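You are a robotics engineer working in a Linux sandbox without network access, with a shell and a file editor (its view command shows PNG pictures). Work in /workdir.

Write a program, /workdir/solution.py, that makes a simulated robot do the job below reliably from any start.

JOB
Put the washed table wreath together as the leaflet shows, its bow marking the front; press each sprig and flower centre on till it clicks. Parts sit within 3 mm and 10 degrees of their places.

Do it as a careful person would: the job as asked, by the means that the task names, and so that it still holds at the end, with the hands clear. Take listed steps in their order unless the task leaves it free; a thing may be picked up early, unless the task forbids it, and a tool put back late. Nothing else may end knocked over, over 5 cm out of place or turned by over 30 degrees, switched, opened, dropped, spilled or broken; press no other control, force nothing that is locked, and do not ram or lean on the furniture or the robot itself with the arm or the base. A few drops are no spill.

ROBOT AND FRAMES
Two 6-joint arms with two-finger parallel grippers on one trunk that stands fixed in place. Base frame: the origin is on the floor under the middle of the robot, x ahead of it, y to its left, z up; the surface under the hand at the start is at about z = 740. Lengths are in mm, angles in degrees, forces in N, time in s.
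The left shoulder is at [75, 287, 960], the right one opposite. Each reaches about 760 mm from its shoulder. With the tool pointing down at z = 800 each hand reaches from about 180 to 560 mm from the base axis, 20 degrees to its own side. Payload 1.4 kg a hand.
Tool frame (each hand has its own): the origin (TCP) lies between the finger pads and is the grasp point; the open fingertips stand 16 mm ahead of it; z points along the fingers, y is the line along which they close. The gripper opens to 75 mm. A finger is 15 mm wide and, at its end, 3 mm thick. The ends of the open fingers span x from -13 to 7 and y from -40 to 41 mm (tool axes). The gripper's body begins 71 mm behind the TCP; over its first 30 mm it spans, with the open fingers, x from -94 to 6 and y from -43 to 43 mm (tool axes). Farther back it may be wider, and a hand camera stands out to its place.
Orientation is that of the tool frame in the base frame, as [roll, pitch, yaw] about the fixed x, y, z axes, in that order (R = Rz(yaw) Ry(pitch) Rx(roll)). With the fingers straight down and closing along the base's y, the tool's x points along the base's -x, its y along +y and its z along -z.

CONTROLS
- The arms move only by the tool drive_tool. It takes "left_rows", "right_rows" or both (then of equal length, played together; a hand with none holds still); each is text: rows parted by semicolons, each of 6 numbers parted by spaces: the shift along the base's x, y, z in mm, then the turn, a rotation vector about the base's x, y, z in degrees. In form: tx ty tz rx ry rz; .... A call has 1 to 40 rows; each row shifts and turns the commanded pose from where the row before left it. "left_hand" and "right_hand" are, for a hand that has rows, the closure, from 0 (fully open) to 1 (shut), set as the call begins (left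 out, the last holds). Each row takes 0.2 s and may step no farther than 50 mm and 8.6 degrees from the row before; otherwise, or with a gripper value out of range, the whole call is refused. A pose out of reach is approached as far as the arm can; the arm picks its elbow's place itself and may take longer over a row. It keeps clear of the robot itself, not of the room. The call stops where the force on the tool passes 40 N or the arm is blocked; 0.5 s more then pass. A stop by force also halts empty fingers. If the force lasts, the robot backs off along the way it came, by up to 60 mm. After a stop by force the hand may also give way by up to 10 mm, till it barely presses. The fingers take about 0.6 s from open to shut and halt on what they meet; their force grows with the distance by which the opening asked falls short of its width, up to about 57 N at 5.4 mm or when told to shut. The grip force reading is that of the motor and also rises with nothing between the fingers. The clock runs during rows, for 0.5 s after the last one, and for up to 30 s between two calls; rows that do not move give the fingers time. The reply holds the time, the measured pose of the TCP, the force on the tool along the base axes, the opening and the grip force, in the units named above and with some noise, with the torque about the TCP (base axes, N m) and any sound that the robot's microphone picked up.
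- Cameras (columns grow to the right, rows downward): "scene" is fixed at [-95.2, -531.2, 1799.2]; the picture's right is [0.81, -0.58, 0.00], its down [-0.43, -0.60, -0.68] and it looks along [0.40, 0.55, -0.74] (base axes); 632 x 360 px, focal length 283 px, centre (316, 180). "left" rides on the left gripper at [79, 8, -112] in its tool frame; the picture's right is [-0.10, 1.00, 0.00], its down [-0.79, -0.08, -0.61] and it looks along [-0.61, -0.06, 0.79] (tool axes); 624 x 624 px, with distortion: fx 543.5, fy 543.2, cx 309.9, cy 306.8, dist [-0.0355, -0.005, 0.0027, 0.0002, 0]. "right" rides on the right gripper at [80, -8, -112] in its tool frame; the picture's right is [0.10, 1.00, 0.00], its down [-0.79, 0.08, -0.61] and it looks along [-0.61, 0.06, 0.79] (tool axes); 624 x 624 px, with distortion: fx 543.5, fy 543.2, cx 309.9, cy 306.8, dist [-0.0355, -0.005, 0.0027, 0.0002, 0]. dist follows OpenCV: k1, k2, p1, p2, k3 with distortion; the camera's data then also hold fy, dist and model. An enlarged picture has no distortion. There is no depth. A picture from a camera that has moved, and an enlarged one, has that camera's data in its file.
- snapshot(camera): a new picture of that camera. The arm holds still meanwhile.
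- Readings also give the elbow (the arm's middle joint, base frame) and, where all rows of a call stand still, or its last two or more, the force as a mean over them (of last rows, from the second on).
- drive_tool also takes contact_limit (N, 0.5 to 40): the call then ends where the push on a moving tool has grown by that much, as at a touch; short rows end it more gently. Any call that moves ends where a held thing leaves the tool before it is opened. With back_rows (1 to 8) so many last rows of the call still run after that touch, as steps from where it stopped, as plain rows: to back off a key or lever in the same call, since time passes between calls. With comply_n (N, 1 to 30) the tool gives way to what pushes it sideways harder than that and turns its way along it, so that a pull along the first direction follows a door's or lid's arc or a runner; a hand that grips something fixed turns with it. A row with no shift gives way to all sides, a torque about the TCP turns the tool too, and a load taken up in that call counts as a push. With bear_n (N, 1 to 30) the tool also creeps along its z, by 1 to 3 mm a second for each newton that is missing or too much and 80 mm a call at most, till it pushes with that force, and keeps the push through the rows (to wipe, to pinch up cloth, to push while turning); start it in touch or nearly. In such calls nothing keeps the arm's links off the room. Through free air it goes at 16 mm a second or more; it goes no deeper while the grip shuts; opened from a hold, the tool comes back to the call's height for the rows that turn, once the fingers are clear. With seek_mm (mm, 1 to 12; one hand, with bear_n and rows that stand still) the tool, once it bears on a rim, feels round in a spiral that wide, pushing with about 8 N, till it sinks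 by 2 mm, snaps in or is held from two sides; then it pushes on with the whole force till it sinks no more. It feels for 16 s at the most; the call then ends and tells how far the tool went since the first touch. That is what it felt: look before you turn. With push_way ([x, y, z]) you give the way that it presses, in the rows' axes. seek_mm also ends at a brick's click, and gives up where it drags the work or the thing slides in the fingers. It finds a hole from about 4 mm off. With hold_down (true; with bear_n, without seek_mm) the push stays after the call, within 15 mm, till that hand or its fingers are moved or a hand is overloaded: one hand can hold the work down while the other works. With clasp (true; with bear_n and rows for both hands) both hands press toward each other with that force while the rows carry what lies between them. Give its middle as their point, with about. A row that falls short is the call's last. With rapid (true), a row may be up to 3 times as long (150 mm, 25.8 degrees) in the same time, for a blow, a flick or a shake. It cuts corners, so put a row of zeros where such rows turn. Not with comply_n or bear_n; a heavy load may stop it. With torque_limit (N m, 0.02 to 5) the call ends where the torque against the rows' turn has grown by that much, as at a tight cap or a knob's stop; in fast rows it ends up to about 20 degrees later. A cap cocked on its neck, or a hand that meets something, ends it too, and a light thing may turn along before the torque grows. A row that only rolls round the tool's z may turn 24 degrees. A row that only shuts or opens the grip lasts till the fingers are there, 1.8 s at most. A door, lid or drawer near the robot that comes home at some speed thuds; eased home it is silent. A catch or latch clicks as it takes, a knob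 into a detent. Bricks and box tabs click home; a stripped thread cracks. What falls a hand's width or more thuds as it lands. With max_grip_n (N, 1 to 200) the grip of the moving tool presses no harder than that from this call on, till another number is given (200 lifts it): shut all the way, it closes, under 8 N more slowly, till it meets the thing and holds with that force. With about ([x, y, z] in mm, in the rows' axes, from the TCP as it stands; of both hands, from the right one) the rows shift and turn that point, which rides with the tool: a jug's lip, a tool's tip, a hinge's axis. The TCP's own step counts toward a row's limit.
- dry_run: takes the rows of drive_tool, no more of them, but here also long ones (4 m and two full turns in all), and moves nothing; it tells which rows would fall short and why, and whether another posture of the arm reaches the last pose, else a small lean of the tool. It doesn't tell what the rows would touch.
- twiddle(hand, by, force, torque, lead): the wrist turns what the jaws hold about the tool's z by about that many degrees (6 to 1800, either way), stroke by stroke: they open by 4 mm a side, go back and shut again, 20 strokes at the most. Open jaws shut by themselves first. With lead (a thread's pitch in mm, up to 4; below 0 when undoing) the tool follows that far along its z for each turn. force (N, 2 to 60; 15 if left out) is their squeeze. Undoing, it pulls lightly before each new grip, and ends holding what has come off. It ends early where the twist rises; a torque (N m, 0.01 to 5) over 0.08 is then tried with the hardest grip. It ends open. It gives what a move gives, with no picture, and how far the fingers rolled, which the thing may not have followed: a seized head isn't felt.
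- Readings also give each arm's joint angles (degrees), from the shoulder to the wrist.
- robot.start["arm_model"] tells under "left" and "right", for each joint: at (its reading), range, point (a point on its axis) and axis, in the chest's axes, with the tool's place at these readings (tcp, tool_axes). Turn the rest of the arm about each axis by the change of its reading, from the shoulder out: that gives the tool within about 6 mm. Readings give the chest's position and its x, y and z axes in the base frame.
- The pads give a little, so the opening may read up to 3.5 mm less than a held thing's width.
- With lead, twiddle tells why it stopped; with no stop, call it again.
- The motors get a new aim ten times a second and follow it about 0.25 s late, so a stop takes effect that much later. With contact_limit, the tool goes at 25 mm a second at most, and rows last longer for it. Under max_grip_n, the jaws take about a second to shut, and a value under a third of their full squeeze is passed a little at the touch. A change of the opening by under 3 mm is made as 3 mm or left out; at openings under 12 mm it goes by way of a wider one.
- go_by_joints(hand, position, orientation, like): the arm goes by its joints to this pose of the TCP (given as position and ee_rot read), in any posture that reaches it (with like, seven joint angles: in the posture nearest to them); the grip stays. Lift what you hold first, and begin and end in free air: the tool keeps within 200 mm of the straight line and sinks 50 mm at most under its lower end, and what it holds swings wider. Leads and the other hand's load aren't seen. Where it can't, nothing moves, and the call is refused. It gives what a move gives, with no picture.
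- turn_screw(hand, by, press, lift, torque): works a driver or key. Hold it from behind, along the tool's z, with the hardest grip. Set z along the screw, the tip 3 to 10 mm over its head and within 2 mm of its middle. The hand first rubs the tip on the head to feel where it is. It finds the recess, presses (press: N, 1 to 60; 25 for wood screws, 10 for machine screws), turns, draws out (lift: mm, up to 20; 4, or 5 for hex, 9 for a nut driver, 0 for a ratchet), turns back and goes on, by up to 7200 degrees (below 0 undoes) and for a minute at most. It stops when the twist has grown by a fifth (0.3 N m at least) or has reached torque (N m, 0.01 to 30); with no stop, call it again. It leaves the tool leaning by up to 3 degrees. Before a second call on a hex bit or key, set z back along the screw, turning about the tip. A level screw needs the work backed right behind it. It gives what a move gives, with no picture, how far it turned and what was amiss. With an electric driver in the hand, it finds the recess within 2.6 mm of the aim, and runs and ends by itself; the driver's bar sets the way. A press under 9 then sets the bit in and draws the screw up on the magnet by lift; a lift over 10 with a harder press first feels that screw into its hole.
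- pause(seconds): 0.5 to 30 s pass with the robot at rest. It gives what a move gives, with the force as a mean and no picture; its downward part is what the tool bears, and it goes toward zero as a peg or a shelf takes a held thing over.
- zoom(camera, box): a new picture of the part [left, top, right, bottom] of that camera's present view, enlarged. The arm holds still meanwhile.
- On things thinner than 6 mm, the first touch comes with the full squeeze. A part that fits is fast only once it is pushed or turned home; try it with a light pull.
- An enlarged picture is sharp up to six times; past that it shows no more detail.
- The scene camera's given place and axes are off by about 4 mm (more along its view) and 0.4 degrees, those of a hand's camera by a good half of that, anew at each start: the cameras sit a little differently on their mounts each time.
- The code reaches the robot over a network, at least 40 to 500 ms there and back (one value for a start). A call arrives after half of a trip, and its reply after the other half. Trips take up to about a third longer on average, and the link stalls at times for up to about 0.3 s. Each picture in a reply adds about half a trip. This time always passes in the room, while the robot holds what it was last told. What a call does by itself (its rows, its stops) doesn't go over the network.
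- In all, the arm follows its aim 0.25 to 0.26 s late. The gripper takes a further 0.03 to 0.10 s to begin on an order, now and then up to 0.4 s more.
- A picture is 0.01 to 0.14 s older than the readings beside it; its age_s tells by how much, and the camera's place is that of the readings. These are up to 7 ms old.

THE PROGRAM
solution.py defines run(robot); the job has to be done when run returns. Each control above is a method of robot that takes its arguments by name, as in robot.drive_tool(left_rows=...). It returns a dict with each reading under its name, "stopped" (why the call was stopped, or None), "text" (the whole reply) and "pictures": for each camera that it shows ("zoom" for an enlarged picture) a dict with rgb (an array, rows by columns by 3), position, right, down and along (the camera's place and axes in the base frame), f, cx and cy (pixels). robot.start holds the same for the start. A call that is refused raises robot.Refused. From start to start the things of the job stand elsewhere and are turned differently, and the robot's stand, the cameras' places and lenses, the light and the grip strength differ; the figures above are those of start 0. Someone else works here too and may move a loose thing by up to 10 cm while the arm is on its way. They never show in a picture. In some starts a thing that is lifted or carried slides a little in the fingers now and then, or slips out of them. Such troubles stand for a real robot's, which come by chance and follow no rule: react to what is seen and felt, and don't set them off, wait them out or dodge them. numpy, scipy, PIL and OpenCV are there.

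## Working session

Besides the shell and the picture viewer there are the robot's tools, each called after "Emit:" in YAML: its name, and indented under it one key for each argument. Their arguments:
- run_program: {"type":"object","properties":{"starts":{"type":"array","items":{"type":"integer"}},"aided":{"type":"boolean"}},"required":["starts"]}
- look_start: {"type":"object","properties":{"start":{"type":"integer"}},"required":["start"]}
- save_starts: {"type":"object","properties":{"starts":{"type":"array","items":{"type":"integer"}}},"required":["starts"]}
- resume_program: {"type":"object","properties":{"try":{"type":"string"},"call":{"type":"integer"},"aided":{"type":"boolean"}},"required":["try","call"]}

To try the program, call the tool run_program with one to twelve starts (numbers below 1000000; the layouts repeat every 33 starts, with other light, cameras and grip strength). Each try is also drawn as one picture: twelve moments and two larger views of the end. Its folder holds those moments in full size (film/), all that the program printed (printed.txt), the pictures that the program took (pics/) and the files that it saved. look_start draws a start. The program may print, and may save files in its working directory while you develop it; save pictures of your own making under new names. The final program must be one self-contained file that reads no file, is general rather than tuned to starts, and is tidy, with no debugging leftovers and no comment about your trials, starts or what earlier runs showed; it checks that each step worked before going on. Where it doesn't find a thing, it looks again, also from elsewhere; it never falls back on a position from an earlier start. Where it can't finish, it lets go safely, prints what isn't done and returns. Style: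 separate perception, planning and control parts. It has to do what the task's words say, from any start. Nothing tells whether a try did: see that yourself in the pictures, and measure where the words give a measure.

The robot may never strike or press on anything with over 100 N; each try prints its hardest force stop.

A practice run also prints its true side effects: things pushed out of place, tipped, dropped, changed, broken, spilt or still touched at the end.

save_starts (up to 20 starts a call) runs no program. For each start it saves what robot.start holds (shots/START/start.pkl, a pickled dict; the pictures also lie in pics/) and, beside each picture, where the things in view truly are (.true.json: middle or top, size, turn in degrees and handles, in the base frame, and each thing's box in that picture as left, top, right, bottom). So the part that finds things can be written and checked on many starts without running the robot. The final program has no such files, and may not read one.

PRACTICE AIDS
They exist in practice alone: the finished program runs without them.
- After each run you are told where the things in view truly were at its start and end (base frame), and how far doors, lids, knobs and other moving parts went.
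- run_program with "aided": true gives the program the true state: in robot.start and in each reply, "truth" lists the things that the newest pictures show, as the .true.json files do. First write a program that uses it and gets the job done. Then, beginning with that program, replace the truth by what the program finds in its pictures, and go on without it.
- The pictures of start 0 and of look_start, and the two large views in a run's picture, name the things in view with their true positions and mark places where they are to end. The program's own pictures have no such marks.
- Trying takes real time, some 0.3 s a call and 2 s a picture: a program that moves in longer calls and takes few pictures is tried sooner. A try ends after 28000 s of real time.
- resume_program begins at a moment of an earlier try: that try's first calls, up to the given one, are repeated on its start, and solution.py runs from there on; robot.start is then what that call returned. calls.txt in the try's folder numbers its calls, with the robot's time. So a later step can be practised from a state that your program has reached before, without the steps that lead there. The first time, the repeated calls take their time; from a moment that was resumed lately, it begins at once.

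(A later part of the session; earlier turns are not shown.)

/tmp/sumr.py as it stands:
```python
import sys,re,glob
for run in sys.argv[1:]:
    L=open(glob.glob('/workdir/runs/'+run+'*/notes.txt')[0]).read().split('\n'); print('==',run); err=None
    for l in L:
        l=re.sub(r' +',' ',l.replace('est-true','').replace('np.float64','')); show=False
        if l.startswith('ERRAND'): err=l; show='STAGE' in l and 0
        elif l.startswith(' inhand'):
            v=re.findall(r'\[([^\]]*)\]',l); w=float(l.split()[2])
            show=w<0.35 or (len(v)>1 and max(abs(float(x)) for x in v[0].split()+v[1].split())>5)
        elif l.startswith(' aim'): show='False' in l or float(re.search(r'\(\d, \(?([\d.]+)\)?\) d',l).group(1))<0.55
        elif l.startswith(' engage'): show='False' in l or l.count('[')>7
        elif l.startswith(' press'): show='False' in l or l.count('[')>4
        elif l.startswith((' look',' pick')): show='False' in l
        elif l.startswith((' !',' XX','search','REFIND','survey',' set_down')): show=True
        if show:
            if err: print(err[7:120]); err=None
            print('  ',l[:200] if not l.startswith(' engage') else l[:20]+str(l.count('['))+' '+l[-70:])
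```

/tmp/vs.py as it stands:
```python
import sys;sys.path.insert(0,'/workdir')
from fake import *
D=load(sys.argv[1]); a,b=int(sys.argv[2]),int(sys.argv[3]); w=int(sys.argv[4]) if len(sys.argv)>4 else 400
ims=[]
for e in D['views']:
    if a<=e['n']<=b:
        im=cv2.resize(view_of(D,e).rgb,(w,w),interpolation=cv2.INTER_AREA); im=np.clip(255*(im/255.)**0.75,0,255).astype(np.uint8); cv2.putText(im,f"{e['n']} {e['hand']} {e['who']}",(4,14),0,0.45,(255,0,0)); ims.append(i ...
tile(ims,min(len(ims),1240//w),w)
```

```bash
cd /workdir && python3 /tmp/sumr.py 018_start34 018_start38 | cut -c1-190; grep -A14 'ERRAND.*centre' runs/018_start35/notes.txt | sed 's/est-true//g; s/  */ /g' | cut -c1-250 | head -44
```

```text
== 018_start34
   survey 70 {'candle': 1, 'berry': 4, 'leaf': 4, 'purple': 2, 'pink': 2, 'centre': 4} trays 2 room 158
126 t298 berry [474.9 327.9 759.1] ly l h22p-90 c0 o47 ['h49p15'] r c3 
    inhand 139 0.35 [ 0.6 -2.6 1.8] tilt 74 -> [-0.4 -9.2 -4.9] tilt 74 [4.2 0.1 8.2] 0.8
    XX 145 hand_over NoWay a part couldn't be passed to the other hand
    set_down 151 [311.9 73.1 755.5] [-1. 0. 0.]
151 t359 berry [281.4 73.1 755.5] ly l h22p-90 c1 o47 ['h49p15'] r c3 
    inhand 165 0.39 [-0.1 -3.1 2.4] tilt 73 -> [ -0.2 -11. -7. ] tilt 73 [ 4.1 -1.5 11.6] 2.0
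    inhand 178 0.6 [ 0.5 1.6 12.4] tilt 5 -> [-0.5 -1.1 1.1] tilt 5 [ 5.8 -2.9 10.2] 2.7
189 t436 berry [337.4 345.3 759.8] ly l h22p-90 c1 o47 ['h49p15'] r c3 
    inhand 203 0.65 [ 2.4 0.5 -0.6] tilt 76 -> [ 6.5 2.9 -8.4] tilt 76 [-6.1 0.9 6.9] 1.0
264 t591 leaf [669. 299. 769.1] up l h49p45 c0 o47 [] l c3 
    pick 275 False w 74.9 False
275 t619 leaf [340.9 292.8 774.9] up l h49p15 c0 o47 [] l c3 
    look False [ 4.5 -0.8 -15.2] [ 9.1 -0.1 -14.3] tilt 0
279 t630 leaf [674.6 294. 767.2] up l h49p45 c5 o47 [] l c3 
    look False [ 10.4 0. -11.5] [ 4.6 -2. -0.2] tilt 90
283 t643 leaf [345.5 292. 759.7] ly l h22p-105 c1 o47 ['h49p30'] r c3 
    look False [-9.1 2.4 14.8] [-0. 2.3 0.5] tilt 0
287 t651 leaf [336.4 294.3 774.5] up r h49p45 c2 o47 [] r c3 
    XX 288 close_look NoWay the right arm didn't get where it was sent
318 t719 leaf [441.9 258.2 760.4] ly l h22p-90 c1 o47 ['h49p30'] r c3 
    inhand 332 0.77 [ 2.3 -0.5 -0.1] tilt 74 -> [ 6.9 -0.1 -7.3] tilt 74 [-5.6 0.9 6.4] 1.7
357 t805 leaf [399.6 343.6 759. ] ly l h22p120 c2 o47 ['h49p45'] r c3 
    inhand 371 0.74 [ 3.4 10.2 122.8] tilt 0 -> [ 0.2 15.7 117.6] tilt 0 [ 5.6 0.3 -6.6] 3.9
    inhand 383 0.7 [-45.3 -8.2 59.3] tilt 0 -> [-44.3 -8.9 59.5] tilt 0 [-0.9 -2.1 0.6] 2.2
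    ! call 390 ['press', 'bear_down'] {'heard': 'snap', 'stopped in row 7 (right hand)': 'the arm was blocked; the commanded pose is now the measured one'}
447 t1004 pink [ 475.1 -270.3 758.6] up r h-2p0 c0 o63 [] r c3 
    aim 461 True (3, 1) (2, (0.49)) dseat [-0.2 -0.9]
473 t1059 purple [ 475. -360.9 758.5] up r h-2p0 c0 o63 [] r c3 
    aim 488 True (3, 2) (3, (0.54)) dseat [0.2 1.8]
557 t1228 centre [ 401.3 -375.6 751.9] up r h4p0 c0 o33 [] r c5 
    aim 572 True (4, 2) (3, (0.41)) dseat [ 1.2 -0.2]
    press 584 False [1.3 0.6 1.2]f2 [ 0.7 1. -0.3]f12 [ 0.4 0.8 -1.6]f22 [ 0.3 0.8 -2. ]f24 [-1.7 -0.4 -3.8]f27 [-3. -1.3 -7.2]f30 [1.5 0.1 1.8]f-2
    XX 585 run_errand NoWay the centre part can't be fitted as it is held
    XX 585 free_hands NoWay no spare spot found for a centre part
== 018_start38
   survey 68 {'candle': 1, 'berry': 4, 'leaf': 4, 'purple': 2, 'pink': 2, 'centre': 4} trays 2 room 279
122 t270 berry [562.3 327. 759.8] ly l h22p-75 c0 o47 ['h49p45'] r c3 
    ! call 156 ['press', 'bear_down'] {'stopped in row 6 (right hand)': 'the arm was blocked; the commanded pose is now the measured one'}
    press 157 False [0. 0.7 0.5]f1 [-2.3 -0.8 -2.6]f11 [1.6 1.2 0.2]f2 [0.8 1.5 0.4]f1
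    ! call 171 ['press', 'bear_down'] {'stopped in row 6 (right hand)': 'the arm was blocked; the commanded pose is now the measured one'}
    press 172 False [-0.4 0.9 1.6]f2 [-2.9 0.5 -2.7]f10 [0.9 2.9 0. ]f1 [0.9 2.5 0.6]f-1
275 t598 leaf [531.8 427.8 775. ] up l h49p15 c0 o47 [] l c3 
    inhand 289 0.63 [ 5.1 -0.6 1. ] tilt 4 -> [ 3.1 -0.5 0.9] tilt 4 [ 2.8 -0.6 -0.6] 1.8
302 t650 leaf [458.5 428.7 775.4] up l h49p30 c0 o47 [] l c3 
    look False [ 6.6 -2.6 -13.6] [71.1 37.7 2.8] tilt 90
347 t751 leaf [465.1 426.1 761.8] ly l h22p-90 c1 o47 ['h49p30'] r c3 
    look False [-3.4 2.8 12.8] [-204.4 72.5 19.6] tilt 90
351 t762 leaf [461.7 428.9 774.6] up l h49p45 c2 o47 [] l c3 
    inhand 365 0.71 [-3.1 45.6 59.3] tilt 0 -> [-4.7 49.1 58.2] tilt 0 [ 5.3 2.5 -3.9] 5.9
    ! call 373 ['press', 'bear_down'] {'heard': 'snap', 'stopped in row 7 (left hand)': 'the arm was blocked; the commanded pose is now the measured one'}
431 t935 pink [ 592.3 -295. 756.8] up r h-0p30 c1 o63 [] r c4 
    engage 475 False [ 26  -2.1 17.5]f0 [ 3.2 -2.1 15.8]f3 [-2.1 -1.5 16.6]f0 [-0.5 -0.2 16.6]f1
522 t1128 pink [ 517.2 -202.6 757.1] up r h0p38 c2 o63 [] r c5 
    inhand 538 0.52 [ 2. -0.9 0.1] tilt 2 -> [5.9 1.2 1.4] tilt 2 [-3.6 -0.1 1. ] 14.7
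    engage 556 True [-317 -0.2 3.1 18. ]f2 [ 2.6 2.3 14.5]f2 [ 1.4 0.9 17.8]f1 [ 3.2 2.4 11.9]f1
563 t1216 purple [ 594.6 -205.7 757.6] up r h3p20 c3 o63 [] r c4 STAGE
    look False [ 2.5 8.5 -6. ] [ 3.1 1.3 -6.4] tilt 0
572 t1240 purple [ 597.2 -197.3 751.6] up r h3p30 c4 o63 [] r c4 STAGE
    set_down 588 [328.1 2.4 740. ] [0. 0. 1.]
617 t1337 centre [ 453.1 -281.9 750.6] up r h5p20 c1 o33 [] r c5 
    inhand 634 0.46 [-7.9 6.9 70.6] tilt 0 -> [-7.5 7.4 73.9] tilt 0 [-1.5 0.2 -3. ] 1.8
    aim 634 True (4, 2) (3, (0.48)) dseat [ 0.4 -1.1]
    press 645 False [0.2 0.7 1.5]f3 [-0.2 -1. -0.3]f11 [-0.8 -2.1 -1.8]f21 [-2.7 -3.9 -4. ]f26 [-5.1 -6.2 -9.4]f28 [0.5 0.7 2.2]f-0
    inhand 651 0.58 [-0.1 -0.6 70.5] tilt 0 -> [ 0.4 -0.5 69.3] tilt 0 [ 0.2 -0.2 1.3] 1.0
    aim 651 True (4, 2) (2, (0.42)) dseat [-0.3 0.7]
    press 660 False [ 0.3 -0.1 0.1]f2 [-0.4 -1.3 -1.6]f10 [-0.9 -2.8 -3.4]f22 [-3. -5. -5.1]f25 [ -5. -6.5 -10.7]f29 [0.9 0.4 0.6]f-1
    aim 665 False (4, 2) (1, (0.35)) dseat [0. 0.]
   REFIND 672 [ 0.6 -0.3] -0.1
    aim 677 False (4, 2) (1, (0.32)) dseat [0. 0.]
   REFIND 683 [ 0.7 -0.5] -0.2
    XX 683 run_errand NoWay a centre part didn't go on
    set_down 688 [328.1 2.4 740. ] [0. 0. 1.]
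688 t1518 centre [328.1 2.4 748. ] up l h4p0 c0 o33 [] l c5 
    inhand 703 0.63 [ 0.7 3. 69.2] tilt 0 -> [ 1.7 2.9 69.6] tilt 0 [-0.9 0.5 -0.4] 0.1
716 t1568 centre [ 408.6 -365.9 746.8] up r h4p10 c1 o33 [] r c6 
    aim 731 True (4, 2) (2, (0.5)) dseat [ 2.3 -1.7]
    ! call 740 ['press', 'bear_down'] {'heard': 'pop'}
744 t1624 centre [ 664. -276.3 748.3] up r h6p38 c2 o33 [] r c7 
    aim 762 True (4, 3) (3, (0.51)) dseat [-2. 0.9]
    ! call 770 ['press', 'bear_down'] {'heard': 'snap', 'stopped in row 6 (right hand)': 'the arm was blocked; the commanded pose is now the measured one'}
775 t1688 centre [ 660.5 -343.8 747.9] up r h6p38 c2 o33 [] r c3 STAGE
    set_down 792 [328.1 2.4 740. ] [0. 0. 1.]
792 t1729 centre [328.1 2.4 748. ] up l h5p20 c1 o33 [] l c5 
    press 816 False [0.6 0.5 0.3]f0 [-0.5 0.6 -2.6]f9 [-2.7 1.6 -5.8]f20 [-4.7 1.9 -8.2]f23 [0.8 0.3 0.7]f0
    press 828 False [ 0.3 -0.3 -1.1]f3 [-0.7 0.3 -3.7]f12 [-2.9 1.6 -6.7]f19 [ 0.5 -0.3 -0.3]f-2
    press 842 False [ 0.8 -0.3 -1. ]f1 [-0.3 0.3 -4. ]f10 [-2.1 0.4 -7. ]f21 [ 1.4 0.8 -0.3]f-0
    press 856 False [ 0.2 0.3 -0.6]f1 [-1.1 -0.2 -3.9]f10 [-3.1 1.2 -7.1]f19 [ 0.4 -0. -0.5]f-2
    XX 857 run_errand NoWay a centre part didn't go on
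    set_down 862 [328.1 2.4 740. ] [0. 0. 1.]
ERRAND 836 t1946 centre [ 415.9 -437.3 747.6] up r h4p10 c0 o33 [] r c5 
 look True [0.2 0.4 1.6] [ 1. -0.7 1.1] tilt 0
 pick 847 True w 16.2 [4.9 0. 3.2]
 inhand 852 0.67 [-1.4 -0. 0.2] tilt 1 -> [-0.1 0.8 1.8] tilt 1 [-1.6 -0.4 -1.3] 0.4
 aim 852 True (4, 1) (2, np.float64(0.46)) dseat [-0.9 0.3]
 engage 857 True [-4.8 1.9 11.3]f0 [-3. 0.2 8.8]f-0 [-1. 0.7 8.7]f-0 [ 1.1 -0.4 2.8]f-1
 press 861 True [ 1.2 -0.5 0.8]f0 [ 0.3 -1.5 -2.5]f8 [-0. -1.3 -5.4]f20* [ 1.1 -0.2 -0.6]f-6
.py", line 2133, in work
 self.advance(seats)
 ~~~~~~~~~~~~^^^^^^^
 File "solution.py", line 2175, in w
 b = before(*a, **k) if before else None
 ~~~~~~^^^^^^^^^
 File "solution.py", line 2205, in guard
 if DEV['rounds'] - sum(s.filled for st in job.world.steps for s in st) > 14 or sum('XX' in n for n in DEV['notes']) > 5 or DEV['time'] > 2000: raise SystemError('dev guard')
```

```bash
cd /workdir && sed -n '/^ERRAND 617/,$p' runs/018_start38/notes.txt | sed 's/est-true//g; s/  */ /g; s/np.float64//' | cut -c1-230 | grep -v '^ look' | head -70; python3 /tmp/vs.py 018_start38 805 895 248
```

```text
ERRAND 617 t1337 centre [ 453.1 -281.9 750.6] up r h5p20 c1 o33 [] r c5 
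 pick 628 True w 16.5 [ 1.2 0. -0.9]
 inhand 634 0.46 [-7.9 6.9 70.6] tilt 0 -> [-7.5 7.4 73.9] tilt 0 [-1.5 0.2 -3. ] 1.8
 aim 634 True (4, 2) (3, (0.48)) dseat [ 0.4 -1.1]
 engage 639 True [-3.7 4.2 12.1]f0 [-2.8 -0.3 9.7]f-0 [-0.6 0.2 7.5]f0 [0.2 0.7 2.1]f0
 press 645 False [0.2 0.7 1.5]f3 [-0.2 -1. -0.3]f11 [-0.8 -2.1 -1.8]f21 [-2.7 -3.9 -4. ]f26 [-5.1 -6.2 -9.4]f28 [0.5 0.7 2.2]f-0
 inhand 651 0.58 [-0.1 -0.6 70.5] tilt 0 -> [ 0.4 -0.5 69.3] tilt 0 [ 0.2 -0.2 1.3] 1.0
 aim 651 True (4, 2) (2, (0.42)) dseat [-0.3 0.7]
 engage 654 True [ 0.7 -0.1 10.5]f2 [-0. 0.1 1.8]f-0
 press 660 False [ 0.3 -0.1 0.1]f2 [-0.4 -1.3 -1.6]f10 [-0.9 -2.8 -3.4]f22 [-3. -5. -5.1]f25 [ -5. -6.5 -10.7]f29 [0.9 0.4 0.6]f-1
 aim 665 False (4, 2) (1, (0.35)) dseat [0. 0.]
REFIND 672 [ 0.6 -0.3] -0.1
 aim 677 False (4, 2) (1, (0.32)) dseat [0. 0.]
REFIND 683 [ 0.7 -0.5] -0.2
 XX 683 run_errand NoWay a centre part didn't go on
 set_down 688 [328.1 2.4 740. ] [0. 0. 1.]
ERRAND 688 t1518 centre [328.1 2.4 748. ] up l h4p0 c0 o33 [] l c5 
 pick 699 True w 16.5 [3.6 0. 3.4]
 inhand 703 0.63 [ 0.7 3. 69.2] tilt 0 -> [ 1.7 2.9 69.6] tilt 0 [-0.9 0.5 -0.4] 0.1
 aim 703 True (4, 1) (2, (0.6)) dseat [-1.6 0.4]
 engage 708 True [0.7 0.9 9.6]f-0 [-1.2 1.7 10.9]f-0 [ 0.7 -0. 8. ]f1 [0.5 0.1 2.2]f1
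 press 712 True [1.6 0.1 1. ]f2 [ 0.3 -0.6 -2.3]f10 [ 0.3 -1.1 -4.7]f20* [ 0. -0. -0.6]f-4
ERRAND 716 t1568 centre [ 408.6 -365.9 746.8] up r h4p10 c1 o33 [] r c6 
 pick 725 True w 16.2 [ 4.2 0. -2.2]
 inhand 731 0.59 [ 1.9 -2.8 1.1] tilt 2 -> [ 3.6 -1.7 0.5] tilt 2 [-1.9 -0.6 0.9] 0.9
 aim 731 True (4, 2) (2, (0.5)) dseat [ 2.3 -1.7]
 engage 736 True [ 6. 1.6 10.9]f-0 [2.2 0.8 9.6]f-0 [ 1.6 0. 10.4]f1 [-1.1 1.4 2.3]f1
 ! call 740 ['press', 'bear_down'] {'heard': 'pop'}
 press 740 True [-1.1 2.1 -0.6]f-1 [-1.6 1. -2.9]f11 [-2.1 0.4 -4.9]f20* [-1.7 1.9 -0.5]f-2
ERRAND 744 t1624 centre [ 664. -276.3 748.3] up r h6p38 c2 o33 [] r c7 
 pick 756 True w 16.2 [3.5 0. 4.2]
 inhand 762 0.74 [-0.4 -1.5 1.3] tilt 0 -> [ 0.6 -0.9 1.6] tilt 0 [-1.1 0. 0.4] 0.3
 aim 762 True (4, 3) (3, (0.51)) dseat [-2. 0.9]
 engage 767 True [-3. 3.3 9.2]f0 [1. 0.3 9.4]f0 [ 0. -1.2 8.7]f-0 [-0.4 0.3 2. ]f-1
 ! call 770 ['press', 'bear_down'] {'heard': 'snap', 'stopped in row 6 (right hand)': 'the arm was blocked; the commanded pose is now the measured one'}
 press 771 True [-0.6 0.6 -0.8]f2 [-2.5 0.6 -3.2]f12 [ 1. 0.8 -2.2]f1* [ 0.9 0.9 -1.5]f-2
ERRAND 775 t1688 centre [ 660.5 -343.8 747.9] up r h6p38 c2 o33 [] r c3 STAGE
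 pick 787 True w 16.5 [-1.8 0. -1.9]
 set_down 792 [328.1 2.4 740. ] [0. 0. 1.]
ERRAND 792 t1729 centre [328.1 2.4 748. ] up l h5p20 c1 o33 [] l c5 
 pick 802 True w 16.5 [ 2.6 0. -2.2]
 inhand 806 0.6 [-0.2 0. 1.1] tilt 1 -> [0. 0.5 1.9] tilt 1 [-0.4 0.5 -0.8] 0.3
 aim 806 True (4, 0) (2, (0.64)) dseat [0.2 1.8]
 engage 811 True [1.7 0.5 9.7]f1 [ 0.6 1.3 10.4]f-0 [-0.5 -0.8 9. ]f0 [-0.1 0.1 0.9]f-1
 press 816 False [0.6 0.5 0.3]f0 [-0.5 0.6 -2.6]f9 [-2.7 1.6 -5.8]f20 [-4.7 1.9 -8.2]f23 [0.8 0.3 0.7]f0
 inhand 821 0.61 [0.2 0.6 2.1] tilt 0 -> [1.3 0.5 1.3] tilt 0 [-0.7 0.1 1.1] 0.3
 aim 821 True (4, 0) (2, (0.68)) dseat [ 1.1 -0. ]
 engage 824 True [ 0.3 0.3 10.3]f1 [ 0.4 -0.8 2.6]f1
 press 828 False [ 0.3 -0.3 -1.1]f3 [-0.7 0.3 -3.7]f12 [-2.9 1.6 -6.7]f19 [ 0.5 -0.3 -0.3]f-2
 inhand 835 0.66 [0.8 0.1 1.2] tilt 1 -> [0.9 0.2 1.2] tilt 1 [-0. 0.1 0.1] 0.2
 aim 835 True (4, 0) (3, (0.59)) dseat [-0.3 -0.2]
 engage 838 True [ 0.4 -0.1 7.5]f-0 [ 0.3 -0.3 0.7]f-0
 press 842 False [ 0.8 -0.3 -1. ]f1 [-0.3 0.3 -4. ]f10 [-2.1 0.4 -7. ]f21 [ 1.4 0.8 -0.3]f-0
 inhand 849 0.68 [0.7 0.2 1.8] tilt 0 -> [1. 0.3 1.5] tilt 0 [-0.1 0.1 0.3] 0.5
 aim 849 True (4, 0) (3, (0.64)) dseat [0.3 0.2]
 engage 852 True [ 0.4 -0.6 8.2]f1 [0.2 0.1 3.4]f-0
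 press 856 False [ 0.2 0.3 -0.6]f1 [-1.1 -0.2 -3.9]f10 [-3.1 1.2 -7.1]f19 [ 0.4 -0. -0.5]f-2
 XX 857 run_errand NoWay a centre part didn't go on
 set_down 862 [328.1 2.4 740. ] [0. 0. 1.]
ERRAND 862 t1860 centre [328.1 2.4 748. ] up l h5p20 c1 o33 [] l c5 
 pick 874 True w 16.5 [ 2.6 0. -1.5]
 inhand 880 0.68 [-1.2 0.1 2.3] tilt 1 -> [ 0.6 -0. 1.5] tilt 1 [-1.3 0.3 1.3] 0.6
 aim 880 True (4, 0) (3, (0.58)) dseat [-0.7 0.1]
 engage 885 True [ 0.1 2.8 10.6]f0 [ 1.3 1.5 10.5]f0 [0.4 0.6 9.2]f0 [ 0.2 -0.5 1. ]f-1
 press 889 True [0.7 0.3 0.4]f2 [-1.1 -0.3 -3.1]f10 [-3.2 0.8 -7.2]f18* [ 0.4 -0.3 -0.9]f-3
```

View /tmp/m1.png

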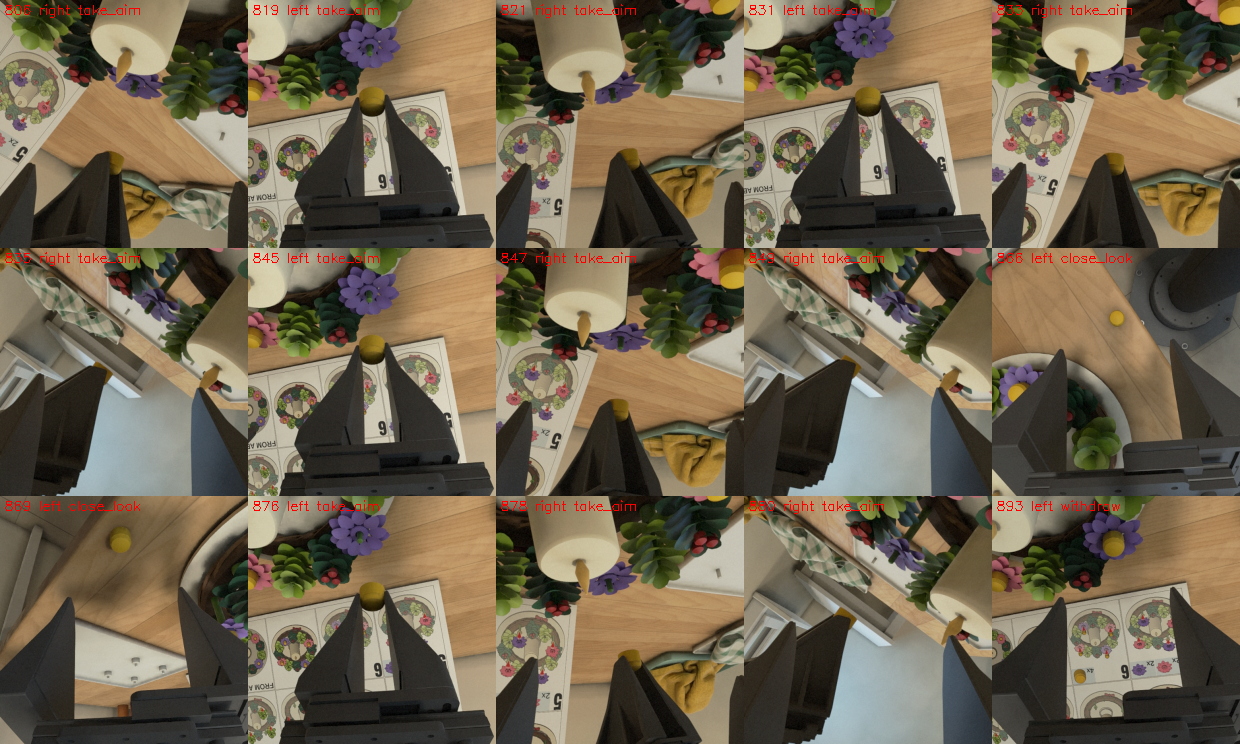

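```bash
cd /workdir && python3 /tmp/sumr.py 018_start35 018_start37 | grep -v 'press\|engage .* True\|aim \|blocked' | cut -c1-150 | head -60; cat aimtest.py
```

```text
== 018_start35
   survey 66 {'candle': 1, 'berry': 4, 'leaf': 4, 'purple': 2, 'pink': 2, 'centre': 4} trays 2 room 265
92 t223 berry [399.4 357.7 759.3] ly l h22p120 c0 o47 ['h49p45'] r c3 
136 t325 berry [485. 308.5 758.7] ly l h22p-75 c4 o41 ['h49p30'] r c3 
224 t533 berry [706.1 360.5 756.3] ly l h22p-45 c0 o47 ['h49p45'] r c3 
    ! call 230 ['pick_up', 'line'] {'stopped in row 8 (left hand)': "the force on the tool changed by as much as was asked; the commanded pose now lie
    pick 233 False w 75.1 False
233 t556 berry [708. 360.8 756.1] ly l h49p-45 c1 o47 ['h22p-150', 'h49p45'] l c3 
    inhand 258 0.55 [1.5 1.2 0.8] tilt 95 -> [8. 3.5 3.8] tilt 95 [-3.2 0.5 6.1] 1.5
    inhand 271 0.59 [0. 0.7 6.3] tilt 2 -> [1.6 1.1 0.8] tilt 2 [3.2 1.8 4.6] 1.9
282 t676 leaf [348.1 516.3 754.6] ly l h22p-105 c1 o47 ['h49p45'] r c3 
322 t770 leaf [464.3 384.6 759.1] ly l h22p-90 c1 o47 ['h49p30'] r c3 
    pick 334 False w 74.5 False
334 t795 leaf [591.9 392.1 759.2] ly l h22p120 c2 o47 ['h49p45'] r c3 
380 t897 leaf [466.7 387.5 759.6] ly l h22p-105 c2 o47 ['h49p30'] r c3 
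    look False [ 2.3 -14. -0.6] [-70.2 -19.4 -0.1] tilt 90
386 t914 leaf [468.9 373.5 758.9] ly l h22p-120 c4 o47 ['h49p30'] r c3 
    inhand 401 0.7 [-117.1 59.7 219.1] tilt 0 -> [-115.9 58.6 218.3] tilt 0 [-0.9 0.3 1. ] 0.9
    inhand 414 0.67 [13.9 45.8 61.8] tilt 0 -> [14.8 47.7 63.1] tilt 0 [-3.8 0.4 0.6] 3.0
429 t1009 leaf [537.3 392.8 758.7] ly l h49p-45 c2 o47 ['h22p-150', 'h49p30'] l c3 
503 t1183 pink [ 526.1 -220.2 758.3] up r h-1p10 c0 o63 [] r c3 
537 t1257 purple [ 526.5 -310.6 758.4] up r h-0p30 c1 o63 [] r c4 
    inhand 552 0.71 [0.8 0.7 0.8] tilt 1 -> [ 7.3 3.4 -2.7] tilt 1 [-4.1 -0.5 6.4] 4.9
    inhand 566 0.73 [ 7.7 4. -0.7] tilt 5 -> [ 7.5 4.8 -1.9] tilt 5 [0.5 0.8 1.1] 0.5
    inhand 580 0.73 [ 7.3 4.6 -2.6] tilt 4 -> [ 8. 5.1 -3.6] tilt 4 [-0.1 0.1 1.3] 0.1
    inhand 593 0.59 [ 7.2 6.4 -3.9] tilt 5 -> [-2. 1.8 1.4] tilt 5 [ 5.5 0.5 -10.2] 0.5
612 t1420 purple [ 604.2 -220.2 758.4] up r h-0p30 c1 o63 [] r c4 
    inhand 628 0.67 [1. 1.5 0.1] tilt 2 -> [ 5.8 5.2 -4. ] tilt 2 [-3.1 -0.4 6.5] 1.2
    inhand 644 0.53 [ 5.2 5.2 -3.9] tilt 1 -> [1.3 1.8 1.1] tilt 1 [ 2. 0.2 -7.1] 3.0
656 t1525 pink [ 604.7 -310.1 758.4] up r h3p20 c3 o63 [] r c4 STAGE
    set_down 673 [392.1 -95.1 740. ] [0. 0. 1.]
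673 t1569 pink [392.1 -95.1 744. ] up l h3p30 c3 o63 [] l c6 
    pick 687 False w 74.8 False
687 t1601 pink [391.6 -94.6 744.3] up l h4p38 c5 o63 [] l c7 
    XX 758 run_errand NoWay a pink part didn't go on
    set_down 764 [342.1 -75.1 740. ] [0. 0. 1.]
764 t1782 pink [342.1 -75.1 744. ] up l h3p30 c3 o63 [] l c6 
    inhand 809 0.61 [-2.2 1.6 -2.2] tilt 15 -> [ 2.7 -2.3 -6.6] tilt 15 [-1.1 -0.8 7.5] 2.2
    inhand 823 0.55 [ 3.6 -2.9 -6.3] tilt 18 -> [ 5.2 -3.8 -7.6] tilt 18 [-0.2 0. 2.1] 2.0
836 t1946 centre [ 415.9 -437.3 747.6] up r h4p10 c0 o33 [] r c5 
== 018_start37
   survey 68 {'candle': 1, 'berry': 4, 'leaf': 4, 'purple': 2, 'pink': 2, 'centre': 4} trays 2 room 242
124 t297 berry [417. 281.9 759.6] ly l h22p-90 c2 o47 ['h49p15'] r c3 
273 t626 leaf [477. 324.7 774.8] up l h49p45 c0 o47 [] l c3 
358 t820 leaf [469.5 209.1 759.3] ly l h22p135 c4 o41 ['h49p45'] r c3 
    inhand 397 0.58 [ 1. -2.9 0.2] tilt 14 -> [ 6.3 -0.8 3.7] tilt 14 [-6.4 -5.5 1.1] 5.2
    inhand 413 0.46 [ 7.4 -2.8 3.8] tilt 19 -> [ 3.4 -6.5 7.7] tilt 19 [ 2.5 -0.4 -8.1] 3.9
    inhand 427 0.61 [ 3.7 -5. 6.6] tilt 18 -> [ 7.1 -0.6 2.8] tilt 18 [-2.8 -0.2 8.3] 4.5
    XX 437 run_errand NoWay a leaf part didn't go on
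    set_down 443 [319. 136.2 740. ] [0. 0. 1.]
443 t1023 leaf [319. 136.2 770.5] up r h49p45 c0 o47 [] r c3 
    look False [19. 14.8 -0.2] [-6. -6.2 15.3] tilt 90
449 t1040 leaf [338.1 151. 770.3] up r h49p30 c1 o47 [] r c3 
    look False [ 8.6 7.5 -13.3] [2.6 1.4 2. ] tilt 90
455 t1057 leaf [346.7 158.5 757. ] ly l h22p120 c9 o47 ['h49p45'] r c3 
    XX 528 run_errand NoWay a leaf part didn't go on
    set_down 534 [319. 136.2 740. ] [0. 0. 1.]
534 t1242 leaf [319. 136.2 770.5] up r h49p45 c0 o47 [] r c3 
    inhand 549 0.77 [3.5 5.1 3.4] tilt 1 -> [ 1.3 3.6 -0.3] tilt 1 [4.5 1.5 0.7] 1.4
564 t1308 pink [ 470.7 -320.2 758.4] up r h-1p10 c0 o63 [] r c3 
exec(open('/workdir/fake.py').read())
D=load(sys.argv[1]); who=sys.argv[2]; ims=[]; sel=[int(x) for x in sys.argv[3:]]
for es in groups(D,who):
    if sel and not any(e['n'] in sel for e in es): continue
    W,a=state_of(D,es[-1]); vs=[view_of(D,e) for e in es]; t=time.time(); old=a.held.frame; m0=a.held.middle; ring,share=W.ring,0
    if who=='take_aim':
        seat=W.steps[es[0]['seat'][0]][es[0]['seat'][1]]; ring,share=locate_ring(vs,W,a)
    ih,worth=locate_held(vs,a,W); d=ih[:3,3]-a.in_hand[:3,3]; ang=angle_between(ih[:3,2],a.in_hand[:3,2]); a.place_in_hand(ih); T=true_of(D,es,m0)
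    print(es[-1]['n'],a.held.kind,len(vs),f'{time.time()-t:.1f}s share {share:.2f} worth {worth:.2f} dhand',d,f'{ang:.1f}deg',*(('err',m0-T['centre']-D['off'],'->',a.held.middle-T['centre']-D['off'],'tilt',T['tilt'],round(angle_between(a.held.axis,Z),1)) if T else ()),*(('dseat',seat.frame(ring)[:3,3]-seat.frame(W.ring)[:3,3]) if who=='take_aim' else ()))
    for v in (vs+vs[-1:]*2)[:3 if who=='take_aim' else 2]:
        im,pr=crop(v,a.held.middle-(25 if who=='take_aim' else 0)*Z,140 if who=='take_aim' else 100,520); g=[(0,0)+x[:3] for x in GAUGES[a.held.family]]
        dots(im,pr(apply(old,cylinder_outline(v,old,g,3)[0])),(0,160,255)); dots(im,pr(apply(a.held.frame,cylinder_outline(v,a.held.frame,g)[0])),(255,0,255))
        if who=='take_aim': dots(im,pr(apply(ring,cylinder_outline(v,ring,W.bare_pegs())[0])),(255,255,0))
        cv2.putText(im,f"{es[-1]['n']}",(5,22),0,0.8,(255,255,0),2); ims.append(im)
tile(ims[:12],3 if len(ims)<=9 and who=='take_aim' else (6 if who=='take_aim' else 4),520 if len(ims)<=9 and who=='take_aim' else (300 if who=='take_aim' else 390))
```

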